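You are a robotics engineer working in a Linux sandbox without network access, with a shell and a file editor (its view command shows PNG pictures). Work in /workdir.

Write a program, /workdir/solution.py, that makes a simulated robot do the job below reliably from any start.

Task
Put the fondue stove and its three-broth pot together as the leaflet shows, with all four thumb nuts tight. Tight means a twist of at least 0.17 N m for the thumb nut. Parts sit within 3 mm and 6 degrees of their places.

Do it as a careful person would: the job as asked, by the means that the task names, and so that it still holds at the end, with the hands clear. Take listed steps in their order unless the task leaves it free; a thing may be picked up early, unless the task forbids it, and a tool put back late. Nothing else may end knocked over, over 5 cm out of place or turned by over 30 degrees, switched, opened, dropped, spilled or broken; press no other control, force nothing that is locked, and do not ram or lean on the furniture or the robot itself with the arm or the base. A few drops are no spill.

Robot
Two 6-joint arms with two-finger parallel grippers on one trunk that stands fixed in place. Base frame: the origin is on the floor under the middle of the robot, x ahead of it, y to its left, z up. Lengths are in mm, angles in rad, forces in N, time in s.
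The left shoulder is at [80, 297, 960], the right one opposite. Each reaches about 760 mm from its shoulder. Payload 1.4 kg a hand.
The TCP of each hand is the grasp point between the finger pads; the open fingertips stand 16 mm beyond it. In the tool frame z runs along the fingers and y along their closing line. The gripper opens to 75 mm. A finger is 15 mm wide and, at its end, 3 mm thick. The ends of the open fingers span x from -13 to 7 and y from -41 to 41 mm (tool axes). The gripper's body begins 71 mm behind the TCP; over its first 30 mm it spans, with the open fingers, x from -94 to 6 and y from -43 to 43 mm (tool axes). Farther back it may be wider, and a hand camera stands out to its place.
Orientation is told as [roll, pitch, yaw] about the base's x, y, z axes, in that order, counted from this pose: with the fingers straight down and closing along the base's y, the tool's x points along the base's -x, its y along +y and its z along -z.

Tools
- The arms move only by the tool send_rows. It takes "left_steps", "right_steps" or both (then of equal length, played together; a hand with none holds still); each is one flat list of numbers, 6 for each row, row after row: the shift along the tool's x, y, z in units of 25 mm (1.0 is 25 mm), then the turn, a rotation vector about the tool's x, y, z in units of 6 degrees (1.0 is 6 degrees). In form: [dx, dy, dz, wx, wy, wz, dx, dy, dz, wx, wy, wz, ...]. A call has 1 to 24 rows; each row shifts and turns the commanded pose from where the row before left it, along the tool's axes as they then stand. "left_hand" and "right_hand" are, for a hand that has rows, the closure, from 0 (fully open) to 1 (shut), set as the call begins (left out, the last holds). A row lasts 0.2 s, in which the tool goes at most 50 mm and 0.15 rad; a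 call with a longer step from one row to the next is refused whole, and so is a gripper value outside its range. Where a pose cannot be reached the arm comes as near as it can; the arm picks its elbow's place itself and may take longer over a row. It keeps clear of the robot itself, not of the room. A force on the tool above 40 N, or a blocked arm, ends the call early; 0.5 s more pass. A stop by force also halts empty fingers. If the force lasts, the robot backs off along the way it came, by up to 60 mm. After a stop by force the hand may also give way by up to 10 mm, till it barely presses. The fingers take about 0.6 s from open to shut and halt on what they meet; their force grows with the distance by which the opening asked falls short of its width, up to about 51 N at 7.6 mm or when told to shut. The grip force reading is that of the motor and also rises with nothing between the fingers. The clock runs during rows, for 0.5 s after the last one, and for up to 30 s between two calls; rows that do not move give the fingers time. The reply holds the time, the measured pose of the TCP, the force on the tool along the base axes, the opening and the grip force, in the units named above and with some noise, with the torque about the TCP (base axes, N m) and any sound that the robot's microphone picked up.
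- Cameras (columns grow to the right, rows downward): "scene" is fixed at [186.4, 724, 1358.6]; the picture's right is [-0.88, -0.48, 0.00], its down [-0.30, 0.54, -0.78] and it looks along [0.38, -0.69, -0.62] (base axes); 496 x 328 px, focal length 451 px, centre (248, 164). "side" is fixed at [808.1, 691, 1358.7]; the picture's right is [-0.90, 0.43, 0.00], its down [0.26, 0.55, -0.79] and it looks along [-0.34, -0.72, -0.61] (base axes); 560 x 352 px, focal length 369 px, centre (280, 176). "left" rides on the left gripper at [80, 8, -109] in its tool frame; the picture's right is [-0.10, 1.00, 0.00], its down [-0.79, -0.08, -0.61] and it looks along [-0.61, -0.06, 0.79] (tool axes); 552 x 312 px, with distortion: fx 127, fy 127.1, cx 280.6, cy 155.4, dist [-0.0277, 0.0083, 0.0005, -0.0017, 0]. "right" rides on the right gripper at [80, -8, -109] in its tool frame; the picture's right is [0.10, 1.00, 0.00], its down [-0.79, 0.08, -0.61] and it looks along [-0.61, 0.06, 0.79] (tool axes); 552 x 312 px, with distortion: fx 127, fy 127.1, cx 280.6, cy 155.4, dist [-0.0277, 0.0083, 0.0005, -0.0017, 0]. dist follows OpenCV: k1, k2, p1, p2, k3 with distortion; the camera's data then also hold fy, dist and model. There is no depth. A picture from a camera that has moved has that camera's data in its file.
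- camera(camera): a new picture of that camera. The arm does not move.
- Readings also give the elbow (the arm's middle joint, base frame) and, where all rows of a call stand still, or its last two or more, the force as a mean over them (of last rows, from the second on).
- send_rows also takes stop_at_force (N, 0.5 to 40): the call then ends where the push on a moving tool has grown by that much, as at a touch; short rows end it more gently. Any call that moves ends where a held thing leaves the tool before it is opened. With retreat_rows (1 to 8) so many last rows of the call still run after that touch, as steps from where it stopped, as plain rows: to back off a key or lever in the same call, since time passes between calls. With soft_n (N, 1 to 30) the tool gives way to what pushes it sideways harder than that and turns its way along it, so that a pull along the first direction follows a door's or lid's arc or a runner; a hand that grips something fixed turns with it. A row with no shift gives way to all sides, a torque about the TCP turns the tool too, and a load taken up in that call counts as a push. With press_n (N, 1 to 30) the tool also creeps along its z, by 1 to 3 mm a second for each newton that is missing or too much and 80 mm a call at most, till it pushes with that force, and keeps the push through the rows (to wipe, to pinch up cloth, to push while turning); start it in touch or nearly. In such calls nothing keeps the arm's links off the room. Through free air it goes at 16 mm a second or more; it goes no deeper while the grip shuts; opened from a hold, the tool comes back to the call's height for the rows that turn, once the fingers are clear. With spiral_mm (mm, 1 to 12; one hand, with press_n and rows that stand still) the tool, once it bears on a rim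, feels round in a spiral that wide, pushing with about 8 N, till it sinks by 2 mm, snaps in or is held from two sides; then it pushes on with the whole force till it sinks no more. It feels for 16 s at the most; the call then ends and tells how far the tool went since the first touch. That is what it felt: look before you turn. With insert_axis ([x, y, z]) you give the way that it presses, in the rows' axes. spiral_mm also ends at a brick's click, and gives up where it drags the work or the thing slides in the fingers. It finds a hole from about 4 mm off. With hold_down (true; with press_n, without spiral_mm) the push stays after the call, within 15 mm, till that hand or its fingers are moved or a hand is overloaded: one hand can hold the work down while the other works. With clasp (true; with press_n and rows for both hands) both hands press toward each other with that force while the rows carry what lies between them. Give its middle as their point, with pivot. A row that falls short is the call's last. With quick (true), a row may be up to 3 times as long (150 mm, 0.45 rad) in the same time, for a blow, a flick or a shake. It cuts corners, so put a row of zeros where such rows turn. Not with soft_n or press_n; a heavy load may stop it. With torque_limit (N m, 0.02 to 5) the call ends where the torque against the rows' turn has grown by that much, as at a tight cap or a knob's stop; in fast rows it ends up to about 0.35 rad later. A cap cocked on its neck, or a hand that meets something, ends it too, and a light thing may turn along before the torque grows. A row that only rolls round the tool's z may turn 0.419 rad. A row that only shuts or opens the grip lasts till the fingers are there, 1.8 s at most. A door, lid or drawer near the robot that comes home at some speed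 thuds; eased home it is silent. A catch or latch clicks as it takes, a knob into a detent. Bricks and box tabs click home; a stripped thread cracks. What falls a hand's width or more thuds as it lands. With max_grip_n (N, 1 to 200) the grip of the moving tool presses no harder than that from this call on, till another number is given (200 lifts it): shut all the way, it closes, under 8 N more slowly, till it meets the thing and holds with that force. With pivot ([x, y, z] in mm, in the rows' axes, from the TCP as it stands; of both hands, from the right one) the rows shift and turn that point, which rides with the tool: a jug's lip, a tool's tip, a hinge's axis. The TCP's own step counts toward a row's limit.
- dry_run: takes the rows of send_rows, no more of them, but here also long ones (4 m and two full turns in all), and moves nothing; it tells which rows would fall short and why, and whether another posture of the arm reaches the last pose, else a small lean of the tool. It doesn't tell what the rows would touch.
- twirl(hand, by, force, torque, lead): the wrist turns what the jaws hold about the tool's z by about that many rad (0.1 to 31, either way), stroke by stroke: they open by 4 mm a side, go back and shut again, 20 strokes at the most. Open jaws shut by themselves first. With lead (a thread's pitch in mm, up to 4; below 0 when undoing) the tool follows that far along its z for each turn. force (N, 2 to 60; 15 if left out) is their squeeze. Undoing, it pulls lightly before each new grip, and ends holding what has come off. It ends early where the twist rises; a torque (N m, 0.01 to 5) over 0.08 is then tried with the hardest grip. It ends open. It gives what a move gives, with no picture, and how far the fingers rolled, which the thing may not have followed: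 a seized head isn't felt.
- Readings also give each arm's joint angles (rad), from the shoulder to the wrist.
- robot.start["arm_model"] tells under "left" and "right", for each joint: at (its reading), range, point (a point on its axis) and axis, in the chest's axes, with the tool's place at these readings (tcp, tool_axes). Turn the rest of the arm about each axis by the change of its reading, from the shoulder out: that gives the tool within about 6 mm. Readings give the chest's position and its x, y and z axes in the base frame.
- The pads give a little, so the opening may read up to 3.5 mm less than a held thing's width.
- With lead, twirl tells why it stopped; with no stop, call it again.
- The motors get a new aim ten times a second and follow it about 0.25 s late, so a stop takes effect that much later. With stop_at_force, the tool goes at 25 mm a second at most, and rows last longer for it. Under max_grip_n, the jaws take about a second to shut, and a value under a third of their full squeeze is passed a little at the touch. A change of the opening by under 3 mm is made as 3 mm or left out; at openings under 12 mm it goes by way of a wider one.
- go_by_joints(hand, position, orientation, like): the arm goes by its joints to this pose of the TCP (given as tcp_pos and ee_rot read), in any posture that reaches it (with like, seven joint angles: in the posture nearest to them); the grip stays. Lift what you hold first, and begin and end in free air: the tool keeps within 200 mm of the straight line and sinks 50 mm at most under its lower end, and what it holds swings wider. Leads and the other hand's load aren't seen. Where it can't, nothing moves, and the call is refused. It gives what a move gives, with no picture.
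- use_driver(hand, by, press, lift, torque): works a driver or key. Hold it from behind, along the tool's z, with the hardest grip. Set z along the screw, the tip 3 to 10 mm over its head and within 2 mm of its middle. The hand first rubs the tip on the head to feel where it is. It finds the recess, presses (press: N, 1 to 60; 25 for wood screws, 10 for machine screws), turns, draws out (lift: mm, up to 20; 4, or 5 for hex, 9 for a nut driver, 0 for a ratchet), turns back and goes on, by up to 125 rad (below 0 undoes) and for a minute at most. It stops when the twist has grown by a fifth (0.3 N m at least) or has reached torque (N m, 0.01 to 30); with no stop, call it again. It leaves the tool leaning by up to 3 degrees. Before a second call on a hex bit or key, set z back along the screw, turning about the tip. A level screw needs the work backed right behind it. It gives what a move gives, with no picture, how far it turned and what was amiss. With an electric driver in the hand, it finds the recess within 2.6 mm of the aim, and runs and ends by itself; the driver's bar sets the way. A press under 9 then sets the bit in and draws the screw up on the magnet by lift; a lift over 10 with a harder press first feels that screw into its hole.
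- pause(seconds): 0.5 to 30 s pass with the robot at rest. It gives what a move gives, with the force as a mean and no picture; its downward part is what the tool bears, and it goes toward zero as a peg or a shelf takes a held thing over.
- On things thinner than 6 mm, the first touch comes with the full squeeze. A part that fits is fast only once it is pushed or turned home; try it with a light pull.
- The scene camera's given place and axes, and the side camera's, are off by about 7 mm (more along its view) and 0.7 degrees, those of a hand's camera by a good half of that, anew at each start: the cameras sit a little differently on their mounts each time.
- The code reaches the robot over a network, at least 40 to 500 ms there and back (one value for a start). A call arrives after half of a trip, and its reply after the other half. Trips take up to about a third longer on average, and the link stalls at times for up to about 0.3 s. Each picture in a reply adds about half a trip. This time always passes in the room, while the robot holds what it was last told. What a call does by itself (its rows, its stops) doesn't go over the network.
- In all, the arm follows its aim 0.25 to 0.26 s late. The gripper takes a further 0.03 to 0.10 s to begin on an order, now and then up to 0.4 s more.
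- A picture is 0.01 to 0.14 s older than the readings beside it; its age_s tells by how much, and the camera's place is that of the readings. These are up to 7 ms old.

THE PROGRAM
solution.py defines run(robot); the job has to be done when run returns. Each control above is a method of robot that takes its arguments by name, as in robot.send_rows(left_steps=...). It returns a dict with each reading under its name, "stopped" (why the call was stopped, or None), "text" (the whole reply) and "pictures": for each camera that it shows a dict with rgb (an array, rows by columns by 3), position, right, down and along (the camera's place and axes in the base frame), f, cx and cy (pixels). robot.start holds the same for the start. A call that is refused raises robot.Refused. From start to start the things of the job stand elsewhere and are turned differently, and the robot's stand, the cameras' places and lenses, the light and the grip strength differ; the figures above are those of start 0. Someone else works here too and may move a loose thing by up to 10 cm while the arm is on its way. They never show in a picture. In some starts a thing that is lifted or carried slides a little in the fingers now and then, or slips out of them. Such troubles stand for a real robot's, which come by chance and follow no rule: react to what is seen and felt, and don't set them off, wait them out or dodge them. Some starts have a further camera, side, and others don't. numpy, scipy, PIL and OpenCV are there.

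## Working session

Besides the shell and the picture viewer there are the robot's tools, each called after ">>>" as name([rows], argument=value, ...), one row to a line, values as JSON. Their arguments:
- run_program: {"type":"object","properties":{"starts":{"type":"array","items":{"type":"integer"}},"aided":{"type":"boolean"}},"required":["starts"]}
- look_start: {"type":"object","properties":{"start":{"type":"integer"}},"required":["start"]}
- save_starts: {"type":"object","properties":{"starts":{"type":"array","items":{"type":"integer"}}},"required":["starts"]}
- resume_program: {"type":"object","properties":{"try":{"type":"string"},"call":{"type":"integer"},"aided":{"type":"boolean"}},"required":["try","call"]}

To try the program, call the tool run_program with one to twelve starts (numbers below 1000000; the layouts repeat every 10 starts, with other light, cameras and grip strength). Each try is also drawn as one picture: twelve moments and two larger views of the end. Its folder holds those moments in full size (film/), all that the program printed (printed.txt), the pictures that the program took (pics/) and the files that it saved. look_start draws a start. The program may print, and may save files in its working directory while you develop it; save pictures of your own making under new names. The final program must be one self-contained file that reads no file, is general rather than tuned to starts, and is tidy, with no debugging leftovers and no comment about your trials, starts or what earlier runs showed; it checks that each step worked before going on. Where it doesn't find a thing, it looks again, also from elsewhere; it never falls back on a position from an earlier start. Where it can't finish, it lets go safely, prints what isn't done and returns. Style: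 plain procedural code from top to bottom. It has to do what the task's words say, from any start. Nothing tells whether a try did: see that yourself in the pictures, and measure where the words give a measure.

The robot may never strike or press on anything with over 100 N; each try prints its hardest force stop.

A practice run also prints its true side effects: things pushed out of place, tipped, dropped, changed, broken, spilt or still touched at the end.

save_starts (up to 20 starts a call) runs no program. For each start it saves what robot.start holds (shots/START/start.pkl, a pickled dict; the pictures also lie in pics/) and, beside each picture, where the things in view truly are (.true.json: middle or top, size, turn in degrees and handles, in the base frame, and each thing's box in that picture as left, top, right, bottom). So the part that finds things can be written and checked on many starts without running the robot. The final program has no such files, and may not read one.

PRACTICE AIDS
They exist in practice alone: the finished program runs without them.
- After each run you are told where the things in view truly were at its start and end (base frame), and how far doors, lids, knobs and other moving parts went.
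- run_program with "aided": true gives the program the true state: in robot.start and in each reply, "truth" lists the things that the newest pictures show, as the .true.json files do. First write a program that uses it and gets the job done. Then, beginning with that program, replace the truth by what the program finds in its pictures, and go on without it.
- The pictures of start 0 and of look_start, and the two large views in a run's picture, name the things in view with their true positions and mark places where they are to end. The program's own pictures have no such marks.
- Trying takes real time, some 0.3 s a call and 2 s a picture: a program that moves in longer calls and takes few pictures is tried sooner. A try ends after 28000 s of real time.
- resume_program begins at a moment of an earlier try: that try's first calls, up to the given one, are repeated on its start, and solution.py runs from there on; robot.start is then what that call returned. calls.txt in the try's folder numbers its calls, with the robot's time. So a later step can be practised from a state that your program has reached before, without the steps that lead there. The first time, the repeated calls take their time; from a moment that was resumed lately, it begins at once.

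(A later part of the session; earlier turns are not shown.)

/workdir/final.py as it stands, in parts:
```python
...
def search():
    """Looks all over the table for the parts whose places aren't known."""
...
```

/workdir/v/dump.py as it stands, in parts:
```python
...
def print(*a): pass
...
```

View /workdir/v/m.png

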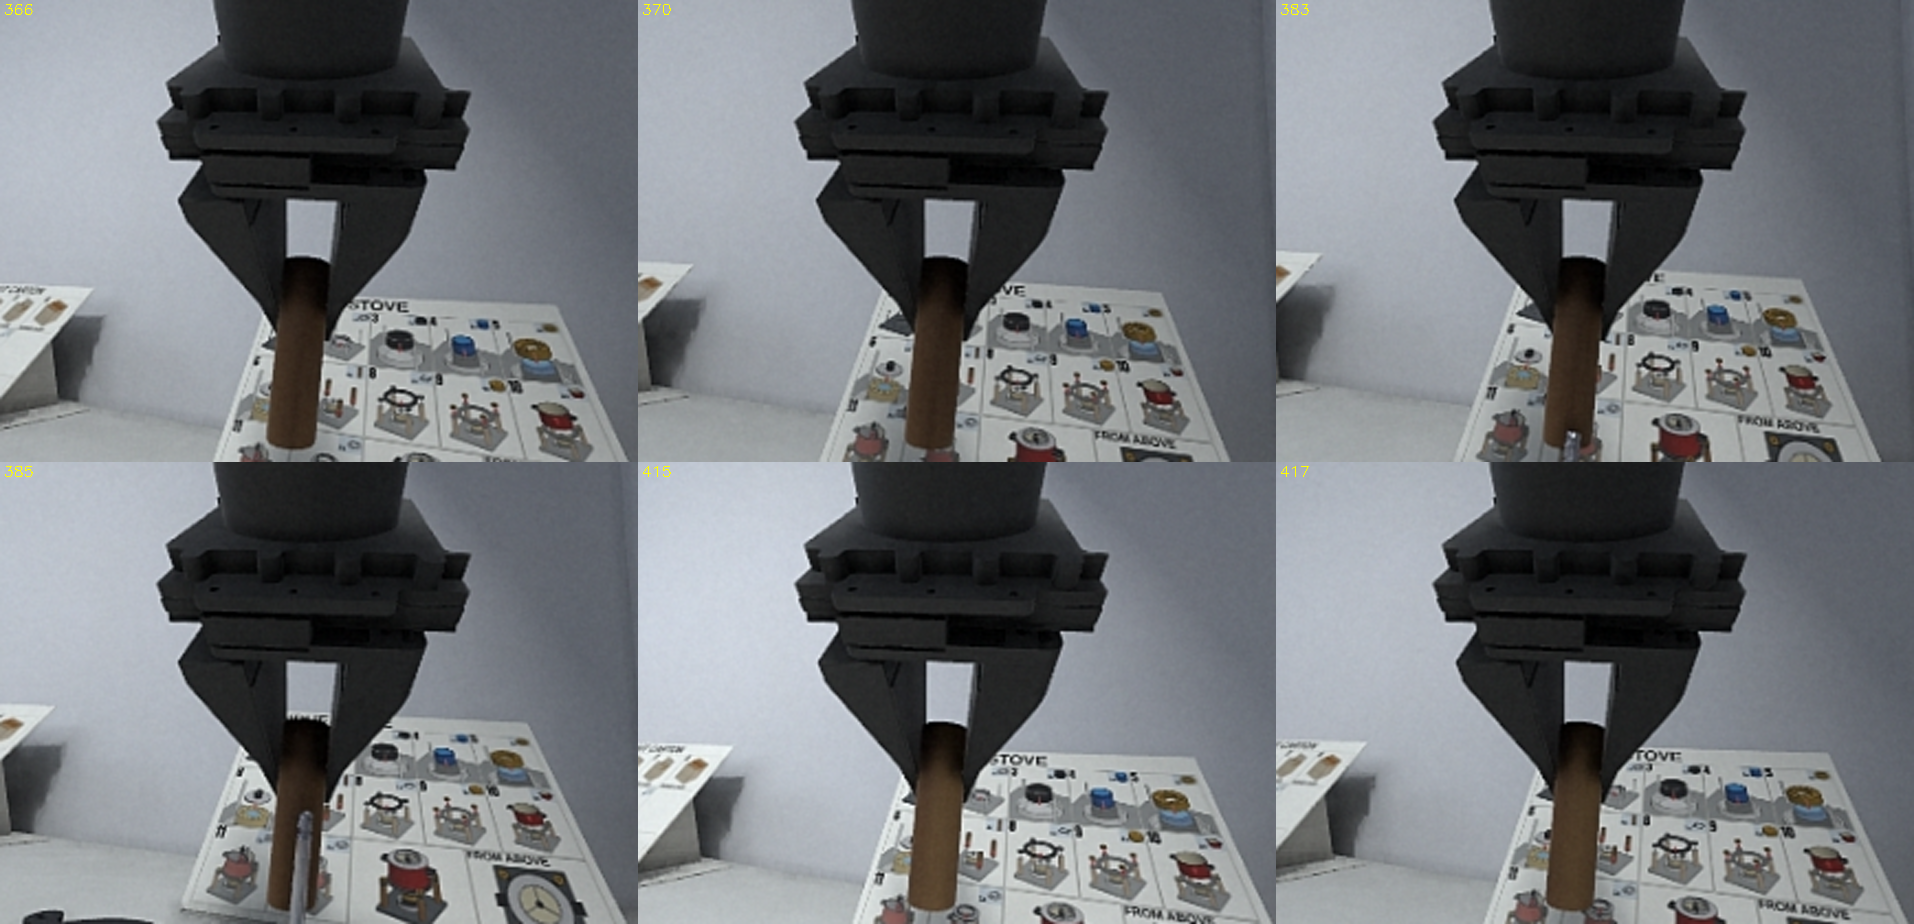

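```bash
cd /workdir; python pv.py 031_start134 1.4 2 0,60,552,312 366 370 383 415; cat src/c_see.py | sed -n 1,209p
```

```text
# ---------------------------------------------------------------- pictures


def make_view(picture):
    """A picture with its camera's data, and its colours as brightness and two hues."""
    rgb = np.asarray(picture["rgb"], np.float32)
    pose = frame(picture["position"], squared([picture["right"], picture["down"], picture["along"]]))
    soft = cv2.GaussianBlur(rgb, (0, 0), 2)
    plain = (soft.max(2) < 1.35 * soft.min(2)) & (soft.mean(2) > np.median(soft.mean(2))) & (soft.max(2) < 245)
    cast = np.median(soft[plain] / soft[plain].mean(1, keepdims=True), 0) if plain.sum() > 500 else np.ones(3)
    rgb = (rgb / cast).astype(np.float32)
    return {"pose": pose, "rgb": rgb, "tones": cv2.GaussianBlur(tones(rgb), (0, 0), 0.6),
            "focal": np.array([picture["f"], picture.get("fy", picture["f"])]),
            "centre": np.array([picture["cx"], picture["cy"]]) - 0.5,
            "dist": np.array(picture.get("dist", np.zeros(5)), float),
            "size": np.array(rgb.shape[1::-1]), "blinds": []}


def tones(rgb):
    red, green, blue = np.moveaxis(np.asarray(rgb, np.float32), -1, 0)
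    return np.stack([(red + green + blue) / 3, 1.2 * (red - green), 0.6 * (red + green) - 1.2 * blue], -1)


TONES = tones(COLOURS)


def distort(view, flat):
    k1, k2, p1, p2, k3 = view["dist"]
    x, y = flat[..., 0], flat[..., 1]
    r2 = np.minimum(x * x + y * y, 8.0)
    gain = 1 + r2 * (k1 + r2 * (k2 + r2 * k3))
    return np.stack([x * gain + 2 * p1 * x * y + p2 * (r2 + 2 * x * x),
                     y * gain + p1 * (r2 + 2 * y * y) + 2 * p2 * x * y], -1)


def project(view, points, pose=None):
    """The pixels of points; what lies behind the camera lands far outside the picture."""
    local = apply(inv(view["pose"] if pose is None else pose), points)
    pixels = distort(view, local[..., :2] / np.maximum(local[..., 2:], 1.0)) * view["focal"] + view["centre"]
    return np.where(local[..., 2:] > 5, pixels, -1e4)


def rays(view, pixels):
    seen = (np.asarray(pixels, float) - view["centre"]) / view["focal"]
    flat = seen.copy()
    for _ in range(12):
        flat += 0.6 * (seen - distort(view, flat))
    return unit(np.concatenate([flat, np.ones_like(flat[..., :1])], -1)) @ view["pose"][:3, :3].T


def within(view, pixels, margin=2.0):
    return np.all((pixels >= margin) & (pixels <= view["size"] - 1 - margin), -1)


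def sample(image, pixels):
    shape = pixels.shape[:-1]
    spots = [pixels[..., 1].ravel(), pixels[..., 0].ravel()]
    if image.ndim == 2:
        return ndimage.map_coordinates(image, spots, order=1, mode="nearest").reshape(shape)
    return np.stack([sample(image[..., k], pixels) for k in range(image.shape[2])], -1)


# ---------------------------------------------------------------- what a camera should see


def hit_lathe(solid, origin, directions):
    o = origin - solid["at"]
    r0, z0 = solid["profile"][:-1].T
    r1, z1 = solid["profile"][1:].T
    dx, dy, dz = directions.T[:, :, None]
    level = np.abs(z1 - z0) < 1e-6
    slope = (r1 - r0) / np.where(level, 1.0, z1 - z0)
    radius = r0 + slope * (o[2] - z0)
    a = dx * dx + dy * dy - (slope * dz) ** 2
    b = o[0] * dx + o[1] * dy - radius * slope * dz
    root = np.sqrt(b * b - a * (o[0] ** 2 + o[1] ** 2 - radius ** 2))
    best = np.full(a.shape, np.inf)
    for t in ((-b - root) / a, (-b + root) / a):
        z = o[2] + t * dz
        best = np.where(~level & (t > 1) & (t < best) & ((z - z0) * (z - z1) <= 0), t, best)
    t = (z0 - o[2]) / dz
    r = np.hypot(o[0] + t * dx, o[1] + t * dy)
    best = np.where(level & (t > 1) & ((r - r0) * (r - r1) <= 0), t, best)
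    return best.min(1), solid["looks"][best.argmin(1)]


def hit_block(solid, origin, directions):
    normals, offsets = solid["planes"][:, :3], solid["planes"][:, 3]
    closing = directions @ normals.T
    t = -(normals @ origin + offsets) / closing
    enter = np.where(closing < 0, t, -np.inf).max(1)
    leave = np.where(closing >= 0, t, np.inf).min(1)
    return np.where((enter < leave) & (enter > 1), enter, np.inf), np.full(len(t), solid["looks"][0])


def trace(things, origin, directions):
    """For each ray: how far it goes, the look of what it meets, and which thing that is (-1 for none)."""
    with np.errstate(all="ignore"):
        depth = np.where(directions[:, 2] < -1e-3, (TABLE - 0.3 - origin[2]) / directions[:, 2], np.inf)
        met = np.where(depth < 900, LOOK["table"], LOOK["unknown"])
        owner = np.full(len(directions), -1)
        for k, thing in enumerate(things):
            o, d = apply(inv(thing["pose"]), origin), directions @ thing["pose"][:3, :3]
            for solid in thing["shape"]:
                towards = solid["middle"] - o
                near = np.flatnonzero(towards @ towards - np.maximum(d @ towards, 0) ** 2 < solid["reach"] ** 2)
                if len(near):
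                    t, looks = (hit_lathe if "profile" in solid else hit_block)(solid, o, d[near])
                    first = t < depth[near]
                    near = near[first]
                    depth[near], met[near], owner[near] = t[first], looks[first], k
    return depth, met, owner


def outline(shape, eye, spacing):
    """Points, with their tangents, on all lines of a shape that may show as edges to an eye in its frame."""
    points, tangents = [], []

    def add_line(a, b):
        count = int(np.clip(round(norm(b - a) / spacing), 1, 40))
        points.append(a + np.outer((np.arange(count) + 0.5) / count, b - a))
        tangents.append(np.tile(unit(b - a), (count, 1)))

    for solid in shape:
        if "profile" not in solid:
            for a, b in solid["edges"]:
                add_line(a, b)
            continue
        o = eye - solid["at"]
        for radius, z in solid["circles"]:
            count = int(np.clip(2 * np.pi * radius / spacing, 10, 100))
            angles = np.arange(count) * 2 * np.pi / count
            points.append(solid["at"] + radius * heading(angles) + UP * z)
            tangents.append(heading(angles + np.pi / 2))
        for (r0, z0), (r1, z1) in zip(solid["profile"][:-1], solid["profile"][1:]):
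            if z1 - z0 > 1.5:
                cosine = (r0 + (r1 - r0) / (z1 - z0) * (o[2] - z0)) / max(np.hypot(o[0], o[1]), 1e-6)
                for side in (-1, 1) if abs(cosine) < 1 else ():
                    out = heading(np.arctan2(o[1], o[0]) + side * np.arccos(cosine))
                    add_line(solid["at"] + r0 * out + UP * z0, solid["at"] + r1 * out + UP * z1)
    return np.concatenate(points), np.concatenate(tangents)


def expected_edges(view, things, wanted, pixel_step=2.5):
    """The edges of the wanted things that the view should show, with the change of colour across each."""
    eye, axis = view["pose"][:3, 3], view["pose"][:3, 2]
    world, ahead, index = [], [], []
    for k in wanted:
        pose = things[k]["pose"]
        spacing = pixel_step * max((pose[:3, 3] - eye) @ axis, 70) / view["focal"][0]
        points, tangents = outline(things[k]["shape"], apply(inv(pose), eye), spacing)
        world.append(apply(pose, points))
        ahead.append(tangents @ pose[:3, :3].T)
        index.append(np.full(len(points), k))
    world, ahead, index = map(np.concatenate, (world, ahead, index))
    pixels = project(view, world)
    keep = within(view, pixels, 4)
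    world, ahead, index, pixels = (a[keep] for a in (world, ahead, index, pixels))
    along = unit(project(view, world + 0.01 * ahead) - pixels)
    across = unit(np.cross(world - eye, ahead))
    normals = np.stack([-along[:, 1], along[:, 0]], 1)
    scale = np.sum((project(view, world + 0.01 * across) - pixels) * normals, 1) / 0.01
    scale = np.where(np.abs(scale) < 1e-3, 1e-3, scale)
    offsets = np.array([-1.8, -0.01, 0.01, 1.8]) / scale[:, None]
    directions = unit((world - eye)[:, None] + offsets[..., None] * across[:, None])
    depth, met, owner = (a.reshape(-1, 4) for a in
                          trace(list(things) + view["blinds"], eye, directions.reshape(-1, 3)))
    behind = depth[:, 1:3] - norm(world - eye)[:, None]
    visible = (behind.min(1) > -3) & np.any((behind < 3) & (owner[:, 1:3] == index[:, None]), 1)
    visible &= (met[:, 1] != met[:, 2]) & np.all(met != LOOK["blind"], 1)
    change = TONES[met[:, 2]] - TONES[met[:, 1]]
    vague = VAGUE[met[:, 1]] | VAGUE[met[:, 2]]
    visible &= vague | (norm(change) > 15)
    clear = (met[:, 0] == met[:, 1]) & (met[:, 2] == met[:, 3])
    edges = {"world": world, "thing": index, "pixel": pixels, "normal": normals,
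             "change": unit(change), "vague": vague, "looks": met[:, 1:3], "slope": across * scale[:, None],
             "outward": (owner[:, 1] == index) * 1.0 - (owner[:, 2] == index),
             "worth": np.where(clear, 1.0, 0.4) * np.where(vague, 0.5, 1.0)}
    return {key: value[visible] for key, value in edges.items()}


def contrast(change, expected, vague):
    """How strongly a change of colour speaks for an edge; it counts most where it goes the expected way."""
    return np.where(vague, 0.7 * norm(change), np.maximum(np.sum(change * expected, -1), 0.55 * norm(change)))


def edge_strength(view, edges, pixels, step=0.75):
    """How well the picture shows each expected edge at the given pixels (edges by places by 2)."""
    normals = edges["normal"][:, None]
    low, high = sample(view["tones"], pixels - step * normals), sample(view["tones"], pixels + step * normals)
    change = (high - low) / (25 + (high[..., :1] + low[..., :1]).mean(1, keepdims=True) / 2)
    return contrast(change, edges["change"][:, None], edges["vague"][:, None])


def match_edges(view, edges, reach):
    """Looks across each expected edge for the real one; gives how many pixels off it is and how much that counts."""
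    shifts = np.arange(-reach - 0.5, reach + 0.75, 0.5)
    normals = edges["normal"][:, None]
    along = normals[..., ::-1] * [1, -1]
    line = edges["pixel"][:, None] + shifts[:, None] * normals
    strength = sum(edge_strength(view, edges, line + k * along) for k in (-0.8, 0.8)) / 2
    left, middle, right = strength[:, :-2], strength[:, 1:-1], strength[:, 2:]
    peaks = np.where((middle >= left) & (middle > right), np.clip(middle, 0, None), 0)
    best = np.argmax(np.sqrt(peaks) * np.exp(-0.5 * (shifts[1:-1] / reach) ** 2 * 2), 1)
    rows = np.arange(len(best))
    a, b, c = left[rows, best], middle[rows, best], right[rows, best]
    shift = shifts[1:-1][best] + 0.25 * (a - c) / np.minimum(a - 2 * b + c, -1e-6)
    return np.clip(shift, -reach, reach), np.clip((peaks[rows, best] - 0.025) / 0.15, 0, 1) * edges["worth"]
```

View /workdir/v/m.png

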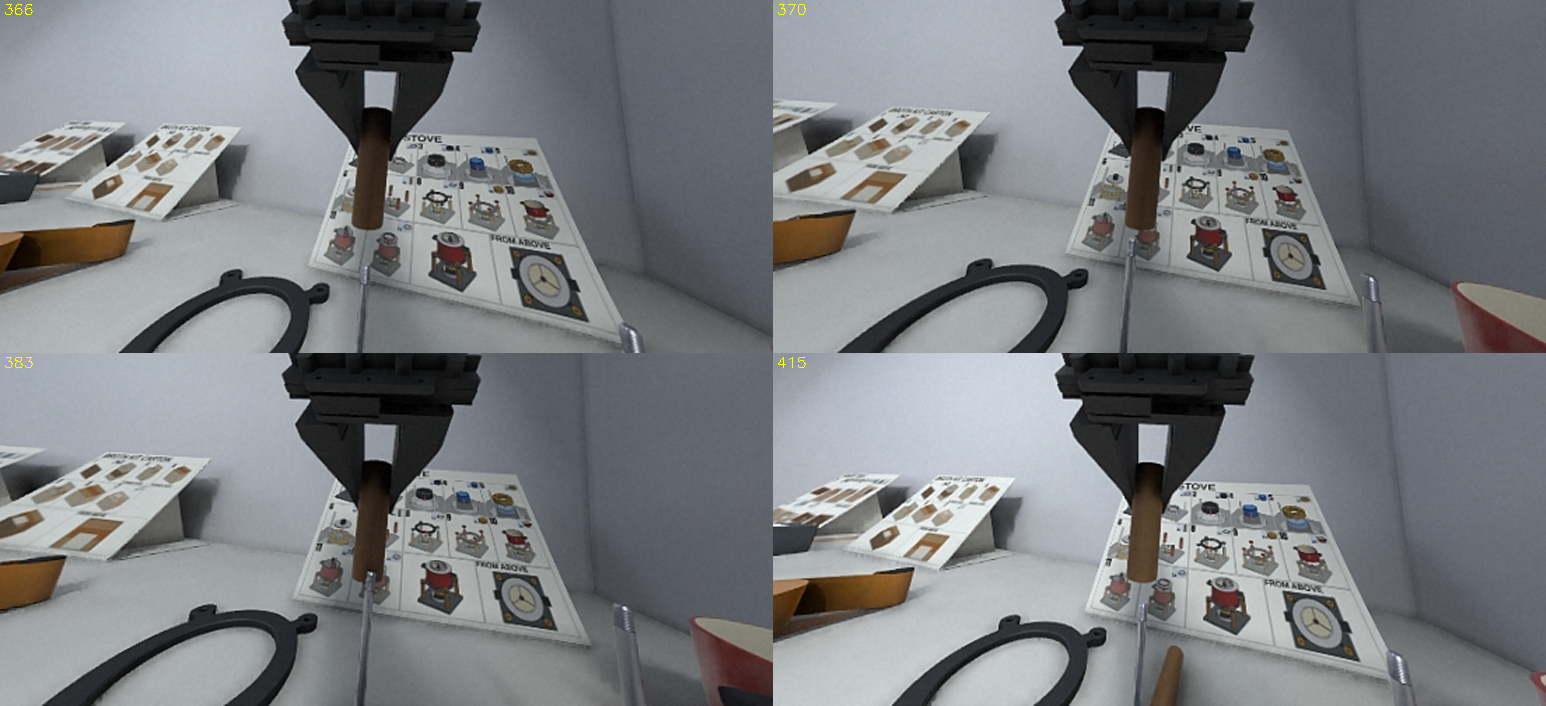

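```bash
cd /workdir; cat > t90.py <<'E'
import glob,re,numpy as np
runs=sorted(glob.glob('runs/02[2-5]*/notes.txt')+glob.glob('runs/030*/notes.txt'))
def vec(l): return np.array(re.search(r'\[([^\]]*)\]',l)[1].replace(',',' ').split(),float)
rows=[]
for f in runs:
    L=open(f).read().split('\n');cur=None
    for l in L:
        w=l.split()
        if len(w)<3: continue
        if w[1]=='fit':
            cur=dict(run=f[5:-10],n=w[0],kind=w[2],tilt=int(w[-1]),lower=[],reg=[],probe=[],left=None,above=[],sunk=[]);rows.append(cur)
        elif cur is None: continue
        elif w[1]=='over': cur['over']=vec(l);cur['base']=tuple(map(float,w[5].split('/')))
        elif w[1]=='lower': cur['lower'].append(vec(l)[2])
        elif w[1] in('probe','spiral'): cur['probe'].append((w[1],vec(l),w[3]))
        elif w[1]=='above': cur['above'].append(vec(l))
        elif w[1]=='sunk': cur['sunk'].append(vec(l))
        elif w[1]=='regain' and w[2]=='base' and cur['left'] is None and float(w[4])>=float(w[3]): cur['reg'].append((w[0],w[3],w[4]))
        elif w[1]=='left' and cur['left'] is None: cur['left']=(w[3],vec(l))
        elif w[1]=='TROUBLE': cur['trouble']=l;cur=None
        elif w[1] in('tighten','park','shove'): cur=None
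import pickle;pickle.dump(rows,open('v/rows.pkl','wb'))
legs=[r for r in rows if r['kind']=='leg' and 'over' in r]
print(len(legs),'legs')
print('last lower:',sorted(round(r['lower'][-1]) for r in legs if r['lower'])[-25:])
for r in legs:
    if not r['lower'] or r['lower'][-1]>-84 or len(r['lower'])!=3 and r['lower'][-1]>-89: print(r['run'],r['n'],r['tilt'],r['lower'],r.get('trouble'))
for t in range(0,75,5):
    s=[r['base'] for r in legs if r['tilt']==t]
    if s: print(t,len(s),'shown',np.percentile([x[1] for x in s],[0,10,50,90]).round(),'support',np.percentile([x[0] for x in s],[0,10,50,90]).round(2))
print('accepted regains')
for r in rows:
    if r['reg']: print(r['run'],r['kind'],r['tilt'],r.get('base'),r['reg'],len(r['probe']),r.get('trouble','')[:50])
E
python t90.py
```

```text
189 legs
last lower: [-91, -91, -91, -90, -90, -90, -90, -90, -90, -90, -90, -90, -90, -90, -89, -89, -89, -89, -89, -89, -86, -86, -83, -63, -22]
022_start74 253 60 [] 266 TROUBLE the base has moved 
022_start74 321 60 [] 337 TROUBLE the base has moved 
024_start94 349 60 [] 364 TROUBLE the base has moved 
024_start97 265 65 [np.float64(-16.5), np.float64(-17.7), np.float64(-20.6), np.float64(-21.8)] 308 TROUBLE the leg doesn't sit in its place 
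025_start115 248 55 [] 263 TROUBLE the base has moved 
025_start117 412 55 [np.float64(-39.6), np.float64(-78.9), np.float64(-88.3), np.float64(-88.7)] None
030_start50 320 60 [np.float64(-39.4), np.float64(-77.4), np.float64(-86.3), np.float64(-86.3)] None
030_start55 466 65 [np.float64(-48.5), np.float64(-82.4), np.float64(-83.2), np.float64(-86.2)] None
030_start71 235 55 [np.float64(-39.9), np.float64(-83.2)] 267 TROUBLE stopped in row 3 (left hand): the arm was blocked (hand on something outside); the commanded pose is now the measured one 
030_start71 360 35 [np.float64(-37.5), np.float64(-63.3)] 410 TROUBLE the leg doesn't sit in its place 
30 2 shown [160. 161. 164. 166.] support [0.86 0.86 0.88 0.9 ]
35 7 shown [148. 158. 174. 178.] support [0.78 0.8  0.87 0.92]
40 10 shown [171. 173. 175. 176.] support [0.81 0.82 0.88 0.93]
45 10 shown [150. 170. 175. 181.] support [0.83 0.83 0.87 0.89]
50 25 shown [ 32.  56. 110. 167.] support [0.56 0.62 0.8  0.86]
55 57 shown [ 28.  55.  98. 166.] support [0.35 0.52 0.84 0.9 ]
60 55 shown [ 24.  36.  70. 115.] support [0.32 0.43 0.85 0.9 ]
65 23 shown [ 30.  39.  77. 105.] support [0.44 0.61 0.86 0.94]
accepted regains
022_start70 dish 45 (0.66, 225.0) [('32', '0.66', '0.68'), ('36', '0.69', '0.69')] 1 
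022_start70 leg 60 (0.61, 145.0) [('212', '0.61', '0.62'), ('224', '0.52', '0.54'), ('226', '0.54', '0.55'), ('233', '0.50', '0.52')] 2 
022_start70 leg 60 (0.62, 42.0) [('247', '0.62', '0.72'), ('268', '0.35', '0.67')] 1 
022_start70 leg 55 (0.78, 98.0) [('336', '0.66', '0.67'), ('338', '0.60', '0.60'), ('342', '0.69', '0.72')] 1 
022_start70 nut 50 (0.65, 56.0) [('387', '0.65', '0.66')] 1 
022_start71 dish 45 (0.61, 241.0) [('52', '0.61', '0.61'), ('54', '0.19', '0.67'), ('66', '0.60', '0.61'), ('72', '0.67', '0.67')] 1 
022_start71 snuffer 40 (0.71, 224.0) [('199', '0.68', '0.68'), ('219', '0.68', '0.69')] 1 
022_start71 leg 55 (0.65, 119.0) [('232', '0.65', '0.65'), ('245', '0.66', '0.67'), ('247', '0.63', '0.67'), ('249', '0.65', '0.71'), ('253', '0.64', '0.66')] 1 
022_start71 leg 50 (0.73, 108.0) [('336', '0.68', '0.69'), ('351', '0.66', '0.74')] 1 
022_start71 nut 35 (0.65, 108.0) [('1255', '0.19', '0.65')] 1 1279 TROUBLE the nut doesn't sit in its place 
022_start72 dish 50 (0.71, 219.0) [('55', '0.49', '0.71'), ('70', '0.66', '0.70')] 1 
022_start72 cover 45 (0.76, 209.0) [('197', '0.68', '0.69')] 1 
022_start72 leg 60 (0.84, 101.0) [('253', '0.55', '0.79')] 2 
022_start72 leg 65 (0.7, 41.0) [('284', '0.39', '0.88'), ('287', '0.23', '0.72')] 2 
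022_start74 dish 45 (0.87, 231.0) [('78', '0.70', '0.82'), ('91', '0.63', '0.65')] 1 
022_start74 leg 60 (0.4, 40.0) [('264', '0.40', '0.40'), ('266', '0.23', '0.26')] 0 266 TROUBLE the base has moved 
022_start74 leg 60 None [('300', '0.26', '0.38')] 0 300 TROUBLE the base has moved 
022_start74 leg 60 (0.32, 33.0) [('333', '0.32', '0.41')] 0 337 TROUBLE the base has moved 
022_start74 leg 60 (0.32, 44.0) [('369', '0.32', '0.36'), ('371', '0.13', '0.45'), ('391', '0.64', '0.70'), ('395', '0.60', '0.62')] 1 
022_start74 leg 60 (0.8, 86.0) [('497', '0.64', '0.69')] 1 
022_start75 tin 40 (0.75, 206.0) [('144', '0.69', '0.79')] 1 169 TROUBLE the tin doesn't sit in its place 
022_start75 tin 30 (0.82, 212.0) [('196', '0.62', '0.74')] 1 
022_start75 leg 55 (0.36, 28.0) [('294', '0.59', '0.59'), ('296', '0.64', '0.66'), ('298', '0.55', '0.66'), ('304', '0.68', '0.71')] 1 
022_start75 leg 55 (0.74, 71.0) [('319', '0.69', '0.70')] 1 
022_start75 pot 45 (0.85, 23.0) [('1152', '0.62', '0.85')] 1 
022_start76 dish 25 (0.75, 204.0) [('29', '0.57', '0.75')] 1 
022_start76 cup 25 (0.77, 215.0) [('63', '0.36', '0.77')] 1 
022_start76 cover 40 (0.73, 235.0) [('130', '0.60', '0.76')] 1 
022_start76 leg 50 (0.56, 62.0) [('230', '0.56', '0.56'), ('232', '0.58', '0.59'), ('250', '0.66', '0.69')] 1 
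022_start77 dish 50 (0.85, 204.0) [('52', '0.64', '0.85'), ('64', '0.67', '0.72')] 1 
022_start77 cover 40 (0.65, 229.0) [('154', '0.65', '0.74')] 1 
022_start77 snuffer 45 (0.8, 208.0) [('190', '0.68', '0.76'), ('224', '0.65', '0.78')] 5 
022_start77 nut 50 (0.68, 39.0) [('787', '0.68', '0.75'), ('800', '0.69', '0.81')] 2 
022_start78 dish 50 (0.77, 226.0) [('88', '0.59', '0.77'), ('102', '0.54', '0.62')] 1 
022_start78 tin 40 (0.75, 215.0) [('166', '0.66', '0.71')] 1 
022_start78 cover 40 (0.78, 229.0) [('186', '0.68', '0.69'), ('198', '0.70', '0.72')] 1 
022_start78 leg 60 (0.86, 109.0) [('293', '0.64', '0.69')] 1 
022_start79 dish 45 (0.52, 235.0) [('29', '0.52', '0.59'), ('32', '0.51', '0.58'), ('43', '0.60', '0.69')] 1 
022_start79 leg 50 (0.79, 70.0) [('214', '0.62', '0.80')] 1 
022_start80 dish 45 (0.53, 239.0) [('30', '0.53', '0.62'), ('32', '0.50', '0.70')] 1 
022_start80 leg 60 (0.69, 144.0) [('217', '0.69', '0.69'), ('232', '0.66', '0.66'), ('234', '0.62', '0.65'), ('236', '0.49', '0.50'), ('241', '0.63', '0.64')] 1 
022_start80 leg 60 (0.84, 38.0) [('255', '0.70', '0.84'), ('257', '0.70', '0.75')] 1 
022_start83 snuffer 45 (0.81, 205.0) [('305', '0.55', '0.84')] 2 
022_start83 leg 65 (0.48, 30.0) [('347', '0.41', '0.48'), ('360', '0.41', '0.42'), ('362', '0.27', '0.40')] 1 
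022_start83 leg 65 (0.44, 33.0) [('380', '0.44', '0.47')] 1 
022_start83 leg 65 (0.87, 64.0) [('466', '0.54', '0.88')] 2 
022_start83 ring 50 (0.94, 103.0) [('491', '0.63', '0.87')] 1 
024_start100 dish 45 (0.7, 240.0) [('33', '0.47', '0.70'), ('57', '0.68', '0.68')] 1 
024_start100 leg 60 (0.7, 116.0) [('229', '0.68', '0.68'), ('241', '0.61', '0.64'), ('249', '0.64', '0.68')] 1 
024_start100 leg 60 (0.75, 30.0) [('290', '0.13', '0.60'), ('296', '0.65', '0.82')] 1 
024_start101 dish 45 (0.75, 230.0) [('78', '0.62', '0.75'), ('82', '0.55', '0.76'), ('93', '0.66', '0.67')] 1 
024_start103 tin 55 (0.83, 268.0) [('197', '0.63', '0.72')] 1 
024_start103 leg 65 (0.83, 67.0) [('415', '0.13', '0.80'), ('431', '0.65', '0.67')] 1 
024_start103 ring 50 (0.93, 119.0) [('450', '0.52', '0.89')] 1 
024_start106 dish 25 (0.68, 212.0) [('29', '0.68', '0.76')] 1 
024_start106 cover 40 (0.76, 226.0) [('145', '0.54', '0.75')] 1 
024_start106 leg 50 (0.85, 158.0) [('238', '0.55', '0.73')] 1 
024_start106 leg 50 (0.61, 73.0) [('255', '0.61', '0.63'), ('257', '0.62', '0.63')] 1 
024_start106 nut 45 (0.85, 65.0) [('526', '0.40', '0.75')] 2 
024_start109 dish 45 (0.53, 233.0) [('32', '0.51', '0.72')] 1 
024_start109 cup 30 (0.78, 237.0) [('81', '0.63', '0.65')] 1 
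024_start109 tin 30 (0.75, 229.0) [('120', '0.70', '0.71')] 1 
024_start109 snuffer 40 (0.68, 226.0) [('177', '0.68', '0.72'), ('179', '0.69', '0.74'), ('194', '0.68', '0.75'), ('206', '0.69', '0.71'), ('208', '0.69', '0.73')] 4 
024_start109 leg 50 (0.66, 52.0) [('308', '0.69', '0.71'), ('325', '0.60', '0.62')] 1 
024_start109 nut 45 (0.87, 54.0) [('514', '0.13', '0.77')] 2 
024_start109 nut 50 None [('967', '0.20', '0.27')] 0 967 TROUBLE the base has moved 
024_start112 dish 50 (0.7, 228.0) [('53', '0.36', '0.70'), ('77', '0.69', '0.69')] 1 
024_start112 tin 45 (0.78, 229.0) [('121', '0.67', '0.71')] 1 
024_start112 snuffer 50 (0.8, 218.0) [('240', '0.70', '0.71')] 2 
024_start112 leg 60 (0.87, 70.0) [('365', '0.29', '0.83')] 2 
024_start92 dish 50 (0.71, 220.0) [('55', '0.39', '0.71')] 1 
024_start92 snuffer 50 (0.75, 191.0) [('222', '0.69', '0.78')] 1 
024_start92 nut 65 (0.91, 44.0) [('525', '0.69', '0.94'), ('530', '0.35', '0.69')] 2 
024_start93 cup 40 (0.75, 248.0) [('134', '0.68', '0.69'), ('145', '0.63', '0.65')] 1 
024_start93 leg 65 (0.89, 66.0) [('537', '0.62', '0.65')] 2 
024_start94 leg 60 (0.44, 31.0) [('364', '0.25', '0.30')] 0 364 TROUBLE the base has moved 
024_start94 leg 60 (0.34, 38.0) [('395', '0.34', '0.38'), ('397', '0.01', '0.46'), ('411', '0.50', '0.54'), ('413', '0.60', '0.61'), ('421', '0.70', '0.71')] 1 
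024_start94 nut 50 (0.93, 37.0) [('626', '0.64', '0.90')] 4 647 TROUBLE the nut doesn't sit in its place 
024_start94 guard 45 (1.0, 17.0) [('1629', '0.70', '0.89')] 1 
024_start95 leg 55 (0.42, 38.0) [('253', '0.42', '0.47'), ('256', '0.52', '0.58')] 1 
024_start97 dish 50 (0.84, 217.0) [('54', '0.64', '0.84')] 1 
024_start97 tin 45 (0.75, 214.0) [('129', '0.68', '0.69'), ('144', '0.62', '0.70'), ('151', '0.69', '0.71')] 1 
024_start97 cover 40 (0.7, 217.0) [('164', '0.70', '0.76'), ('166', '0.69', '0.75')] 1 
024_start97 leg 65 (0.78, 89.0) [('296', '0.24', '0.39'), ('298', '0.38', '0.51'), ('300', '0.16', '0.43'), ('304', '0.15', '0.30')] 1 308 TROUBLE the leg doesn't sit in its place 
024_start98 dish 50 (0.65, 221.0) [('91', '0.65', '0.74')] 1 
024_start98 tin 40 (0.8, 205.0) [('164', '0.70', '0.78'), ('178', '0.69', '0.78')] 1 
024_start98 snuffer 40 (0.79, 200.0) [('269', '0.63', '0.84')] 2 
024_start98 ring 50 (0.83, 72.0) [('481', '0.63', '0.66')] 1 
025_start115 dish 25 (0.81, 214.0) [('83', '0.59', '0.79')] 1 
025_start115 leg 55 (0.42, 44.0) [('293', '0.40', '0.42')] 1 
025_start116 dish 25 (0.85, 208.0) [('30', '0.64', '0.85')] 1 
025_start116 cup 25 (0.79, 217.0) [('61', '0.46', '0.79')] 1 
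025_start117 dish 50 (0.78, 220.0) [('55', '0.54', '0.78'), ('58', '0.81', '0.82')] 1 
025_start117 snuffer 40 (0.75, 211.0) [('248', '0.74', '0.78')] 3 
025_start117 nut 50 (0.96, 50.0) [('834', '0.47', '0.90')] 2 
025_start118 dish 50 (0.77, 211.0) [('90', '0.68', '0.77')] 4 
025_start118 tin 40 (0.76, 224.0) [('305', '0.73', '0.75')] 1 320 TROUBLE the tin doesn't sit in its place 
025_start119 dish 45 (0.74, 208.0) [('31', '0.59', '0.74')] 1 
025_start119 snuffer 40 (0.83, 200.0) [('242', '0.69', '0.83')] 1 
025_start120 dish 45 (0.84, 212.0) [('30', '0.65', '0.84')] 1 
025_start120 tin 35 (0.78, 221.0) [('143', '0.70', '0.77')] 1 
025_start121 dish 45 (0.57, 240.0) [('55', '0.51', '0.57')] 1 
025_start122 dish 50 (0.72, 225.0) [('57', '0.52', '0.72'), ('70', '0.48', '0.50')] 1 
025_start125 tin 40 (0.85, 214.0) [('156', '0.81', '0.85')] 1 
025_start127 dish 50 (0.81, 230.0) [('54', '0.79', '0.81'), ('56', '0.76', '0.78'), ('71', '0.64', '0.73'), ('78', '0.65', '0.80')] 3 
025_start127 snuffer 40 (0.8, 235.0) [('248', '0.54', '0.82')] 2 
030_start101 dish 45 (0.7, 243.0) [('58', '0.64', '0.70')] 1 
030_start101 tin 40 (0.84, 208.0) [('139', '0.76', '0.86')] 1 
030_start109 dish 45 (0.53, 237.0) [('45', '0.68', '0.68'), ('55', '0.74', '0.79')] 1 
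030_start109 guard 45 (0.87, 14.0) [('1211', '0.79', '0.79')] 1 
030_start112 dish 50 (0.68, 227.0) [('58', '0.49', '0.68')] 1 
030_start112 leg 55 (0.84, 93.0) [('378', '0.80', '0.84')] 1 
030_start112 nut 65 (0.82, 60.0) [('507', '0.35', '0.74'), ('512', '0.17', '0.72')] 2 516 TROUBLE the nut doesn't sit in its place 
030_start112 nut 70 (0.78, 87.0) [('527', '0.31', '0.78'), ('531', '0.36', '0.65')] 2 
030_start112 guard 55 (1.0, 10.0) [('1573', '0.80', '0.97')] 4 
030_start114 ring 50 (0.79, 95.0) [('461', '0.70', '0.81')] 1 
030_start118 dish 50 (0.75, 216.0) [('89', '0.64', '0.75')] 1 
030_start50 dish 45 (0.75, 228.0) [('46', '0.75', '0.75')] 1 
030_start50 snuffer 40 (0.78, 237.0) [('216', '0.75', '0.75')] 3 
030_start55 tin 35 (0.82, 215.0) [('199', '0.77', '0.81')] 1 
030_start71 dish 45 (0.61, 240.0) [('55', '0.56', '0.61')] 1 
030_start73 dish 40 (0.9, 226.0) [('118', '0.57', '0.90')] 1 
030_start77 dish 50 (0.87, 207.0) [('55', '0.81', '0.87')] 1 
030_start77 snuffer 40 (0.79, 234.0) [('234', '0.60', '0.70'), ('240', '0.77', '0.78')] 2 
030_start77 nut 50 (0.95, 47.0) [('523', '0.72', '0.84')] 2 
030_start95 dish 25 (0.84, 188.0) [('93', '0.69', '0.77')] 1 
030_start95 tin 40 (0.87, 202.0) [('150', '0.74', '0.86')] 1 
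030_start95 leg 55 (0.41, 40.0) [('325', '0.39', '0.71')] 2 
```

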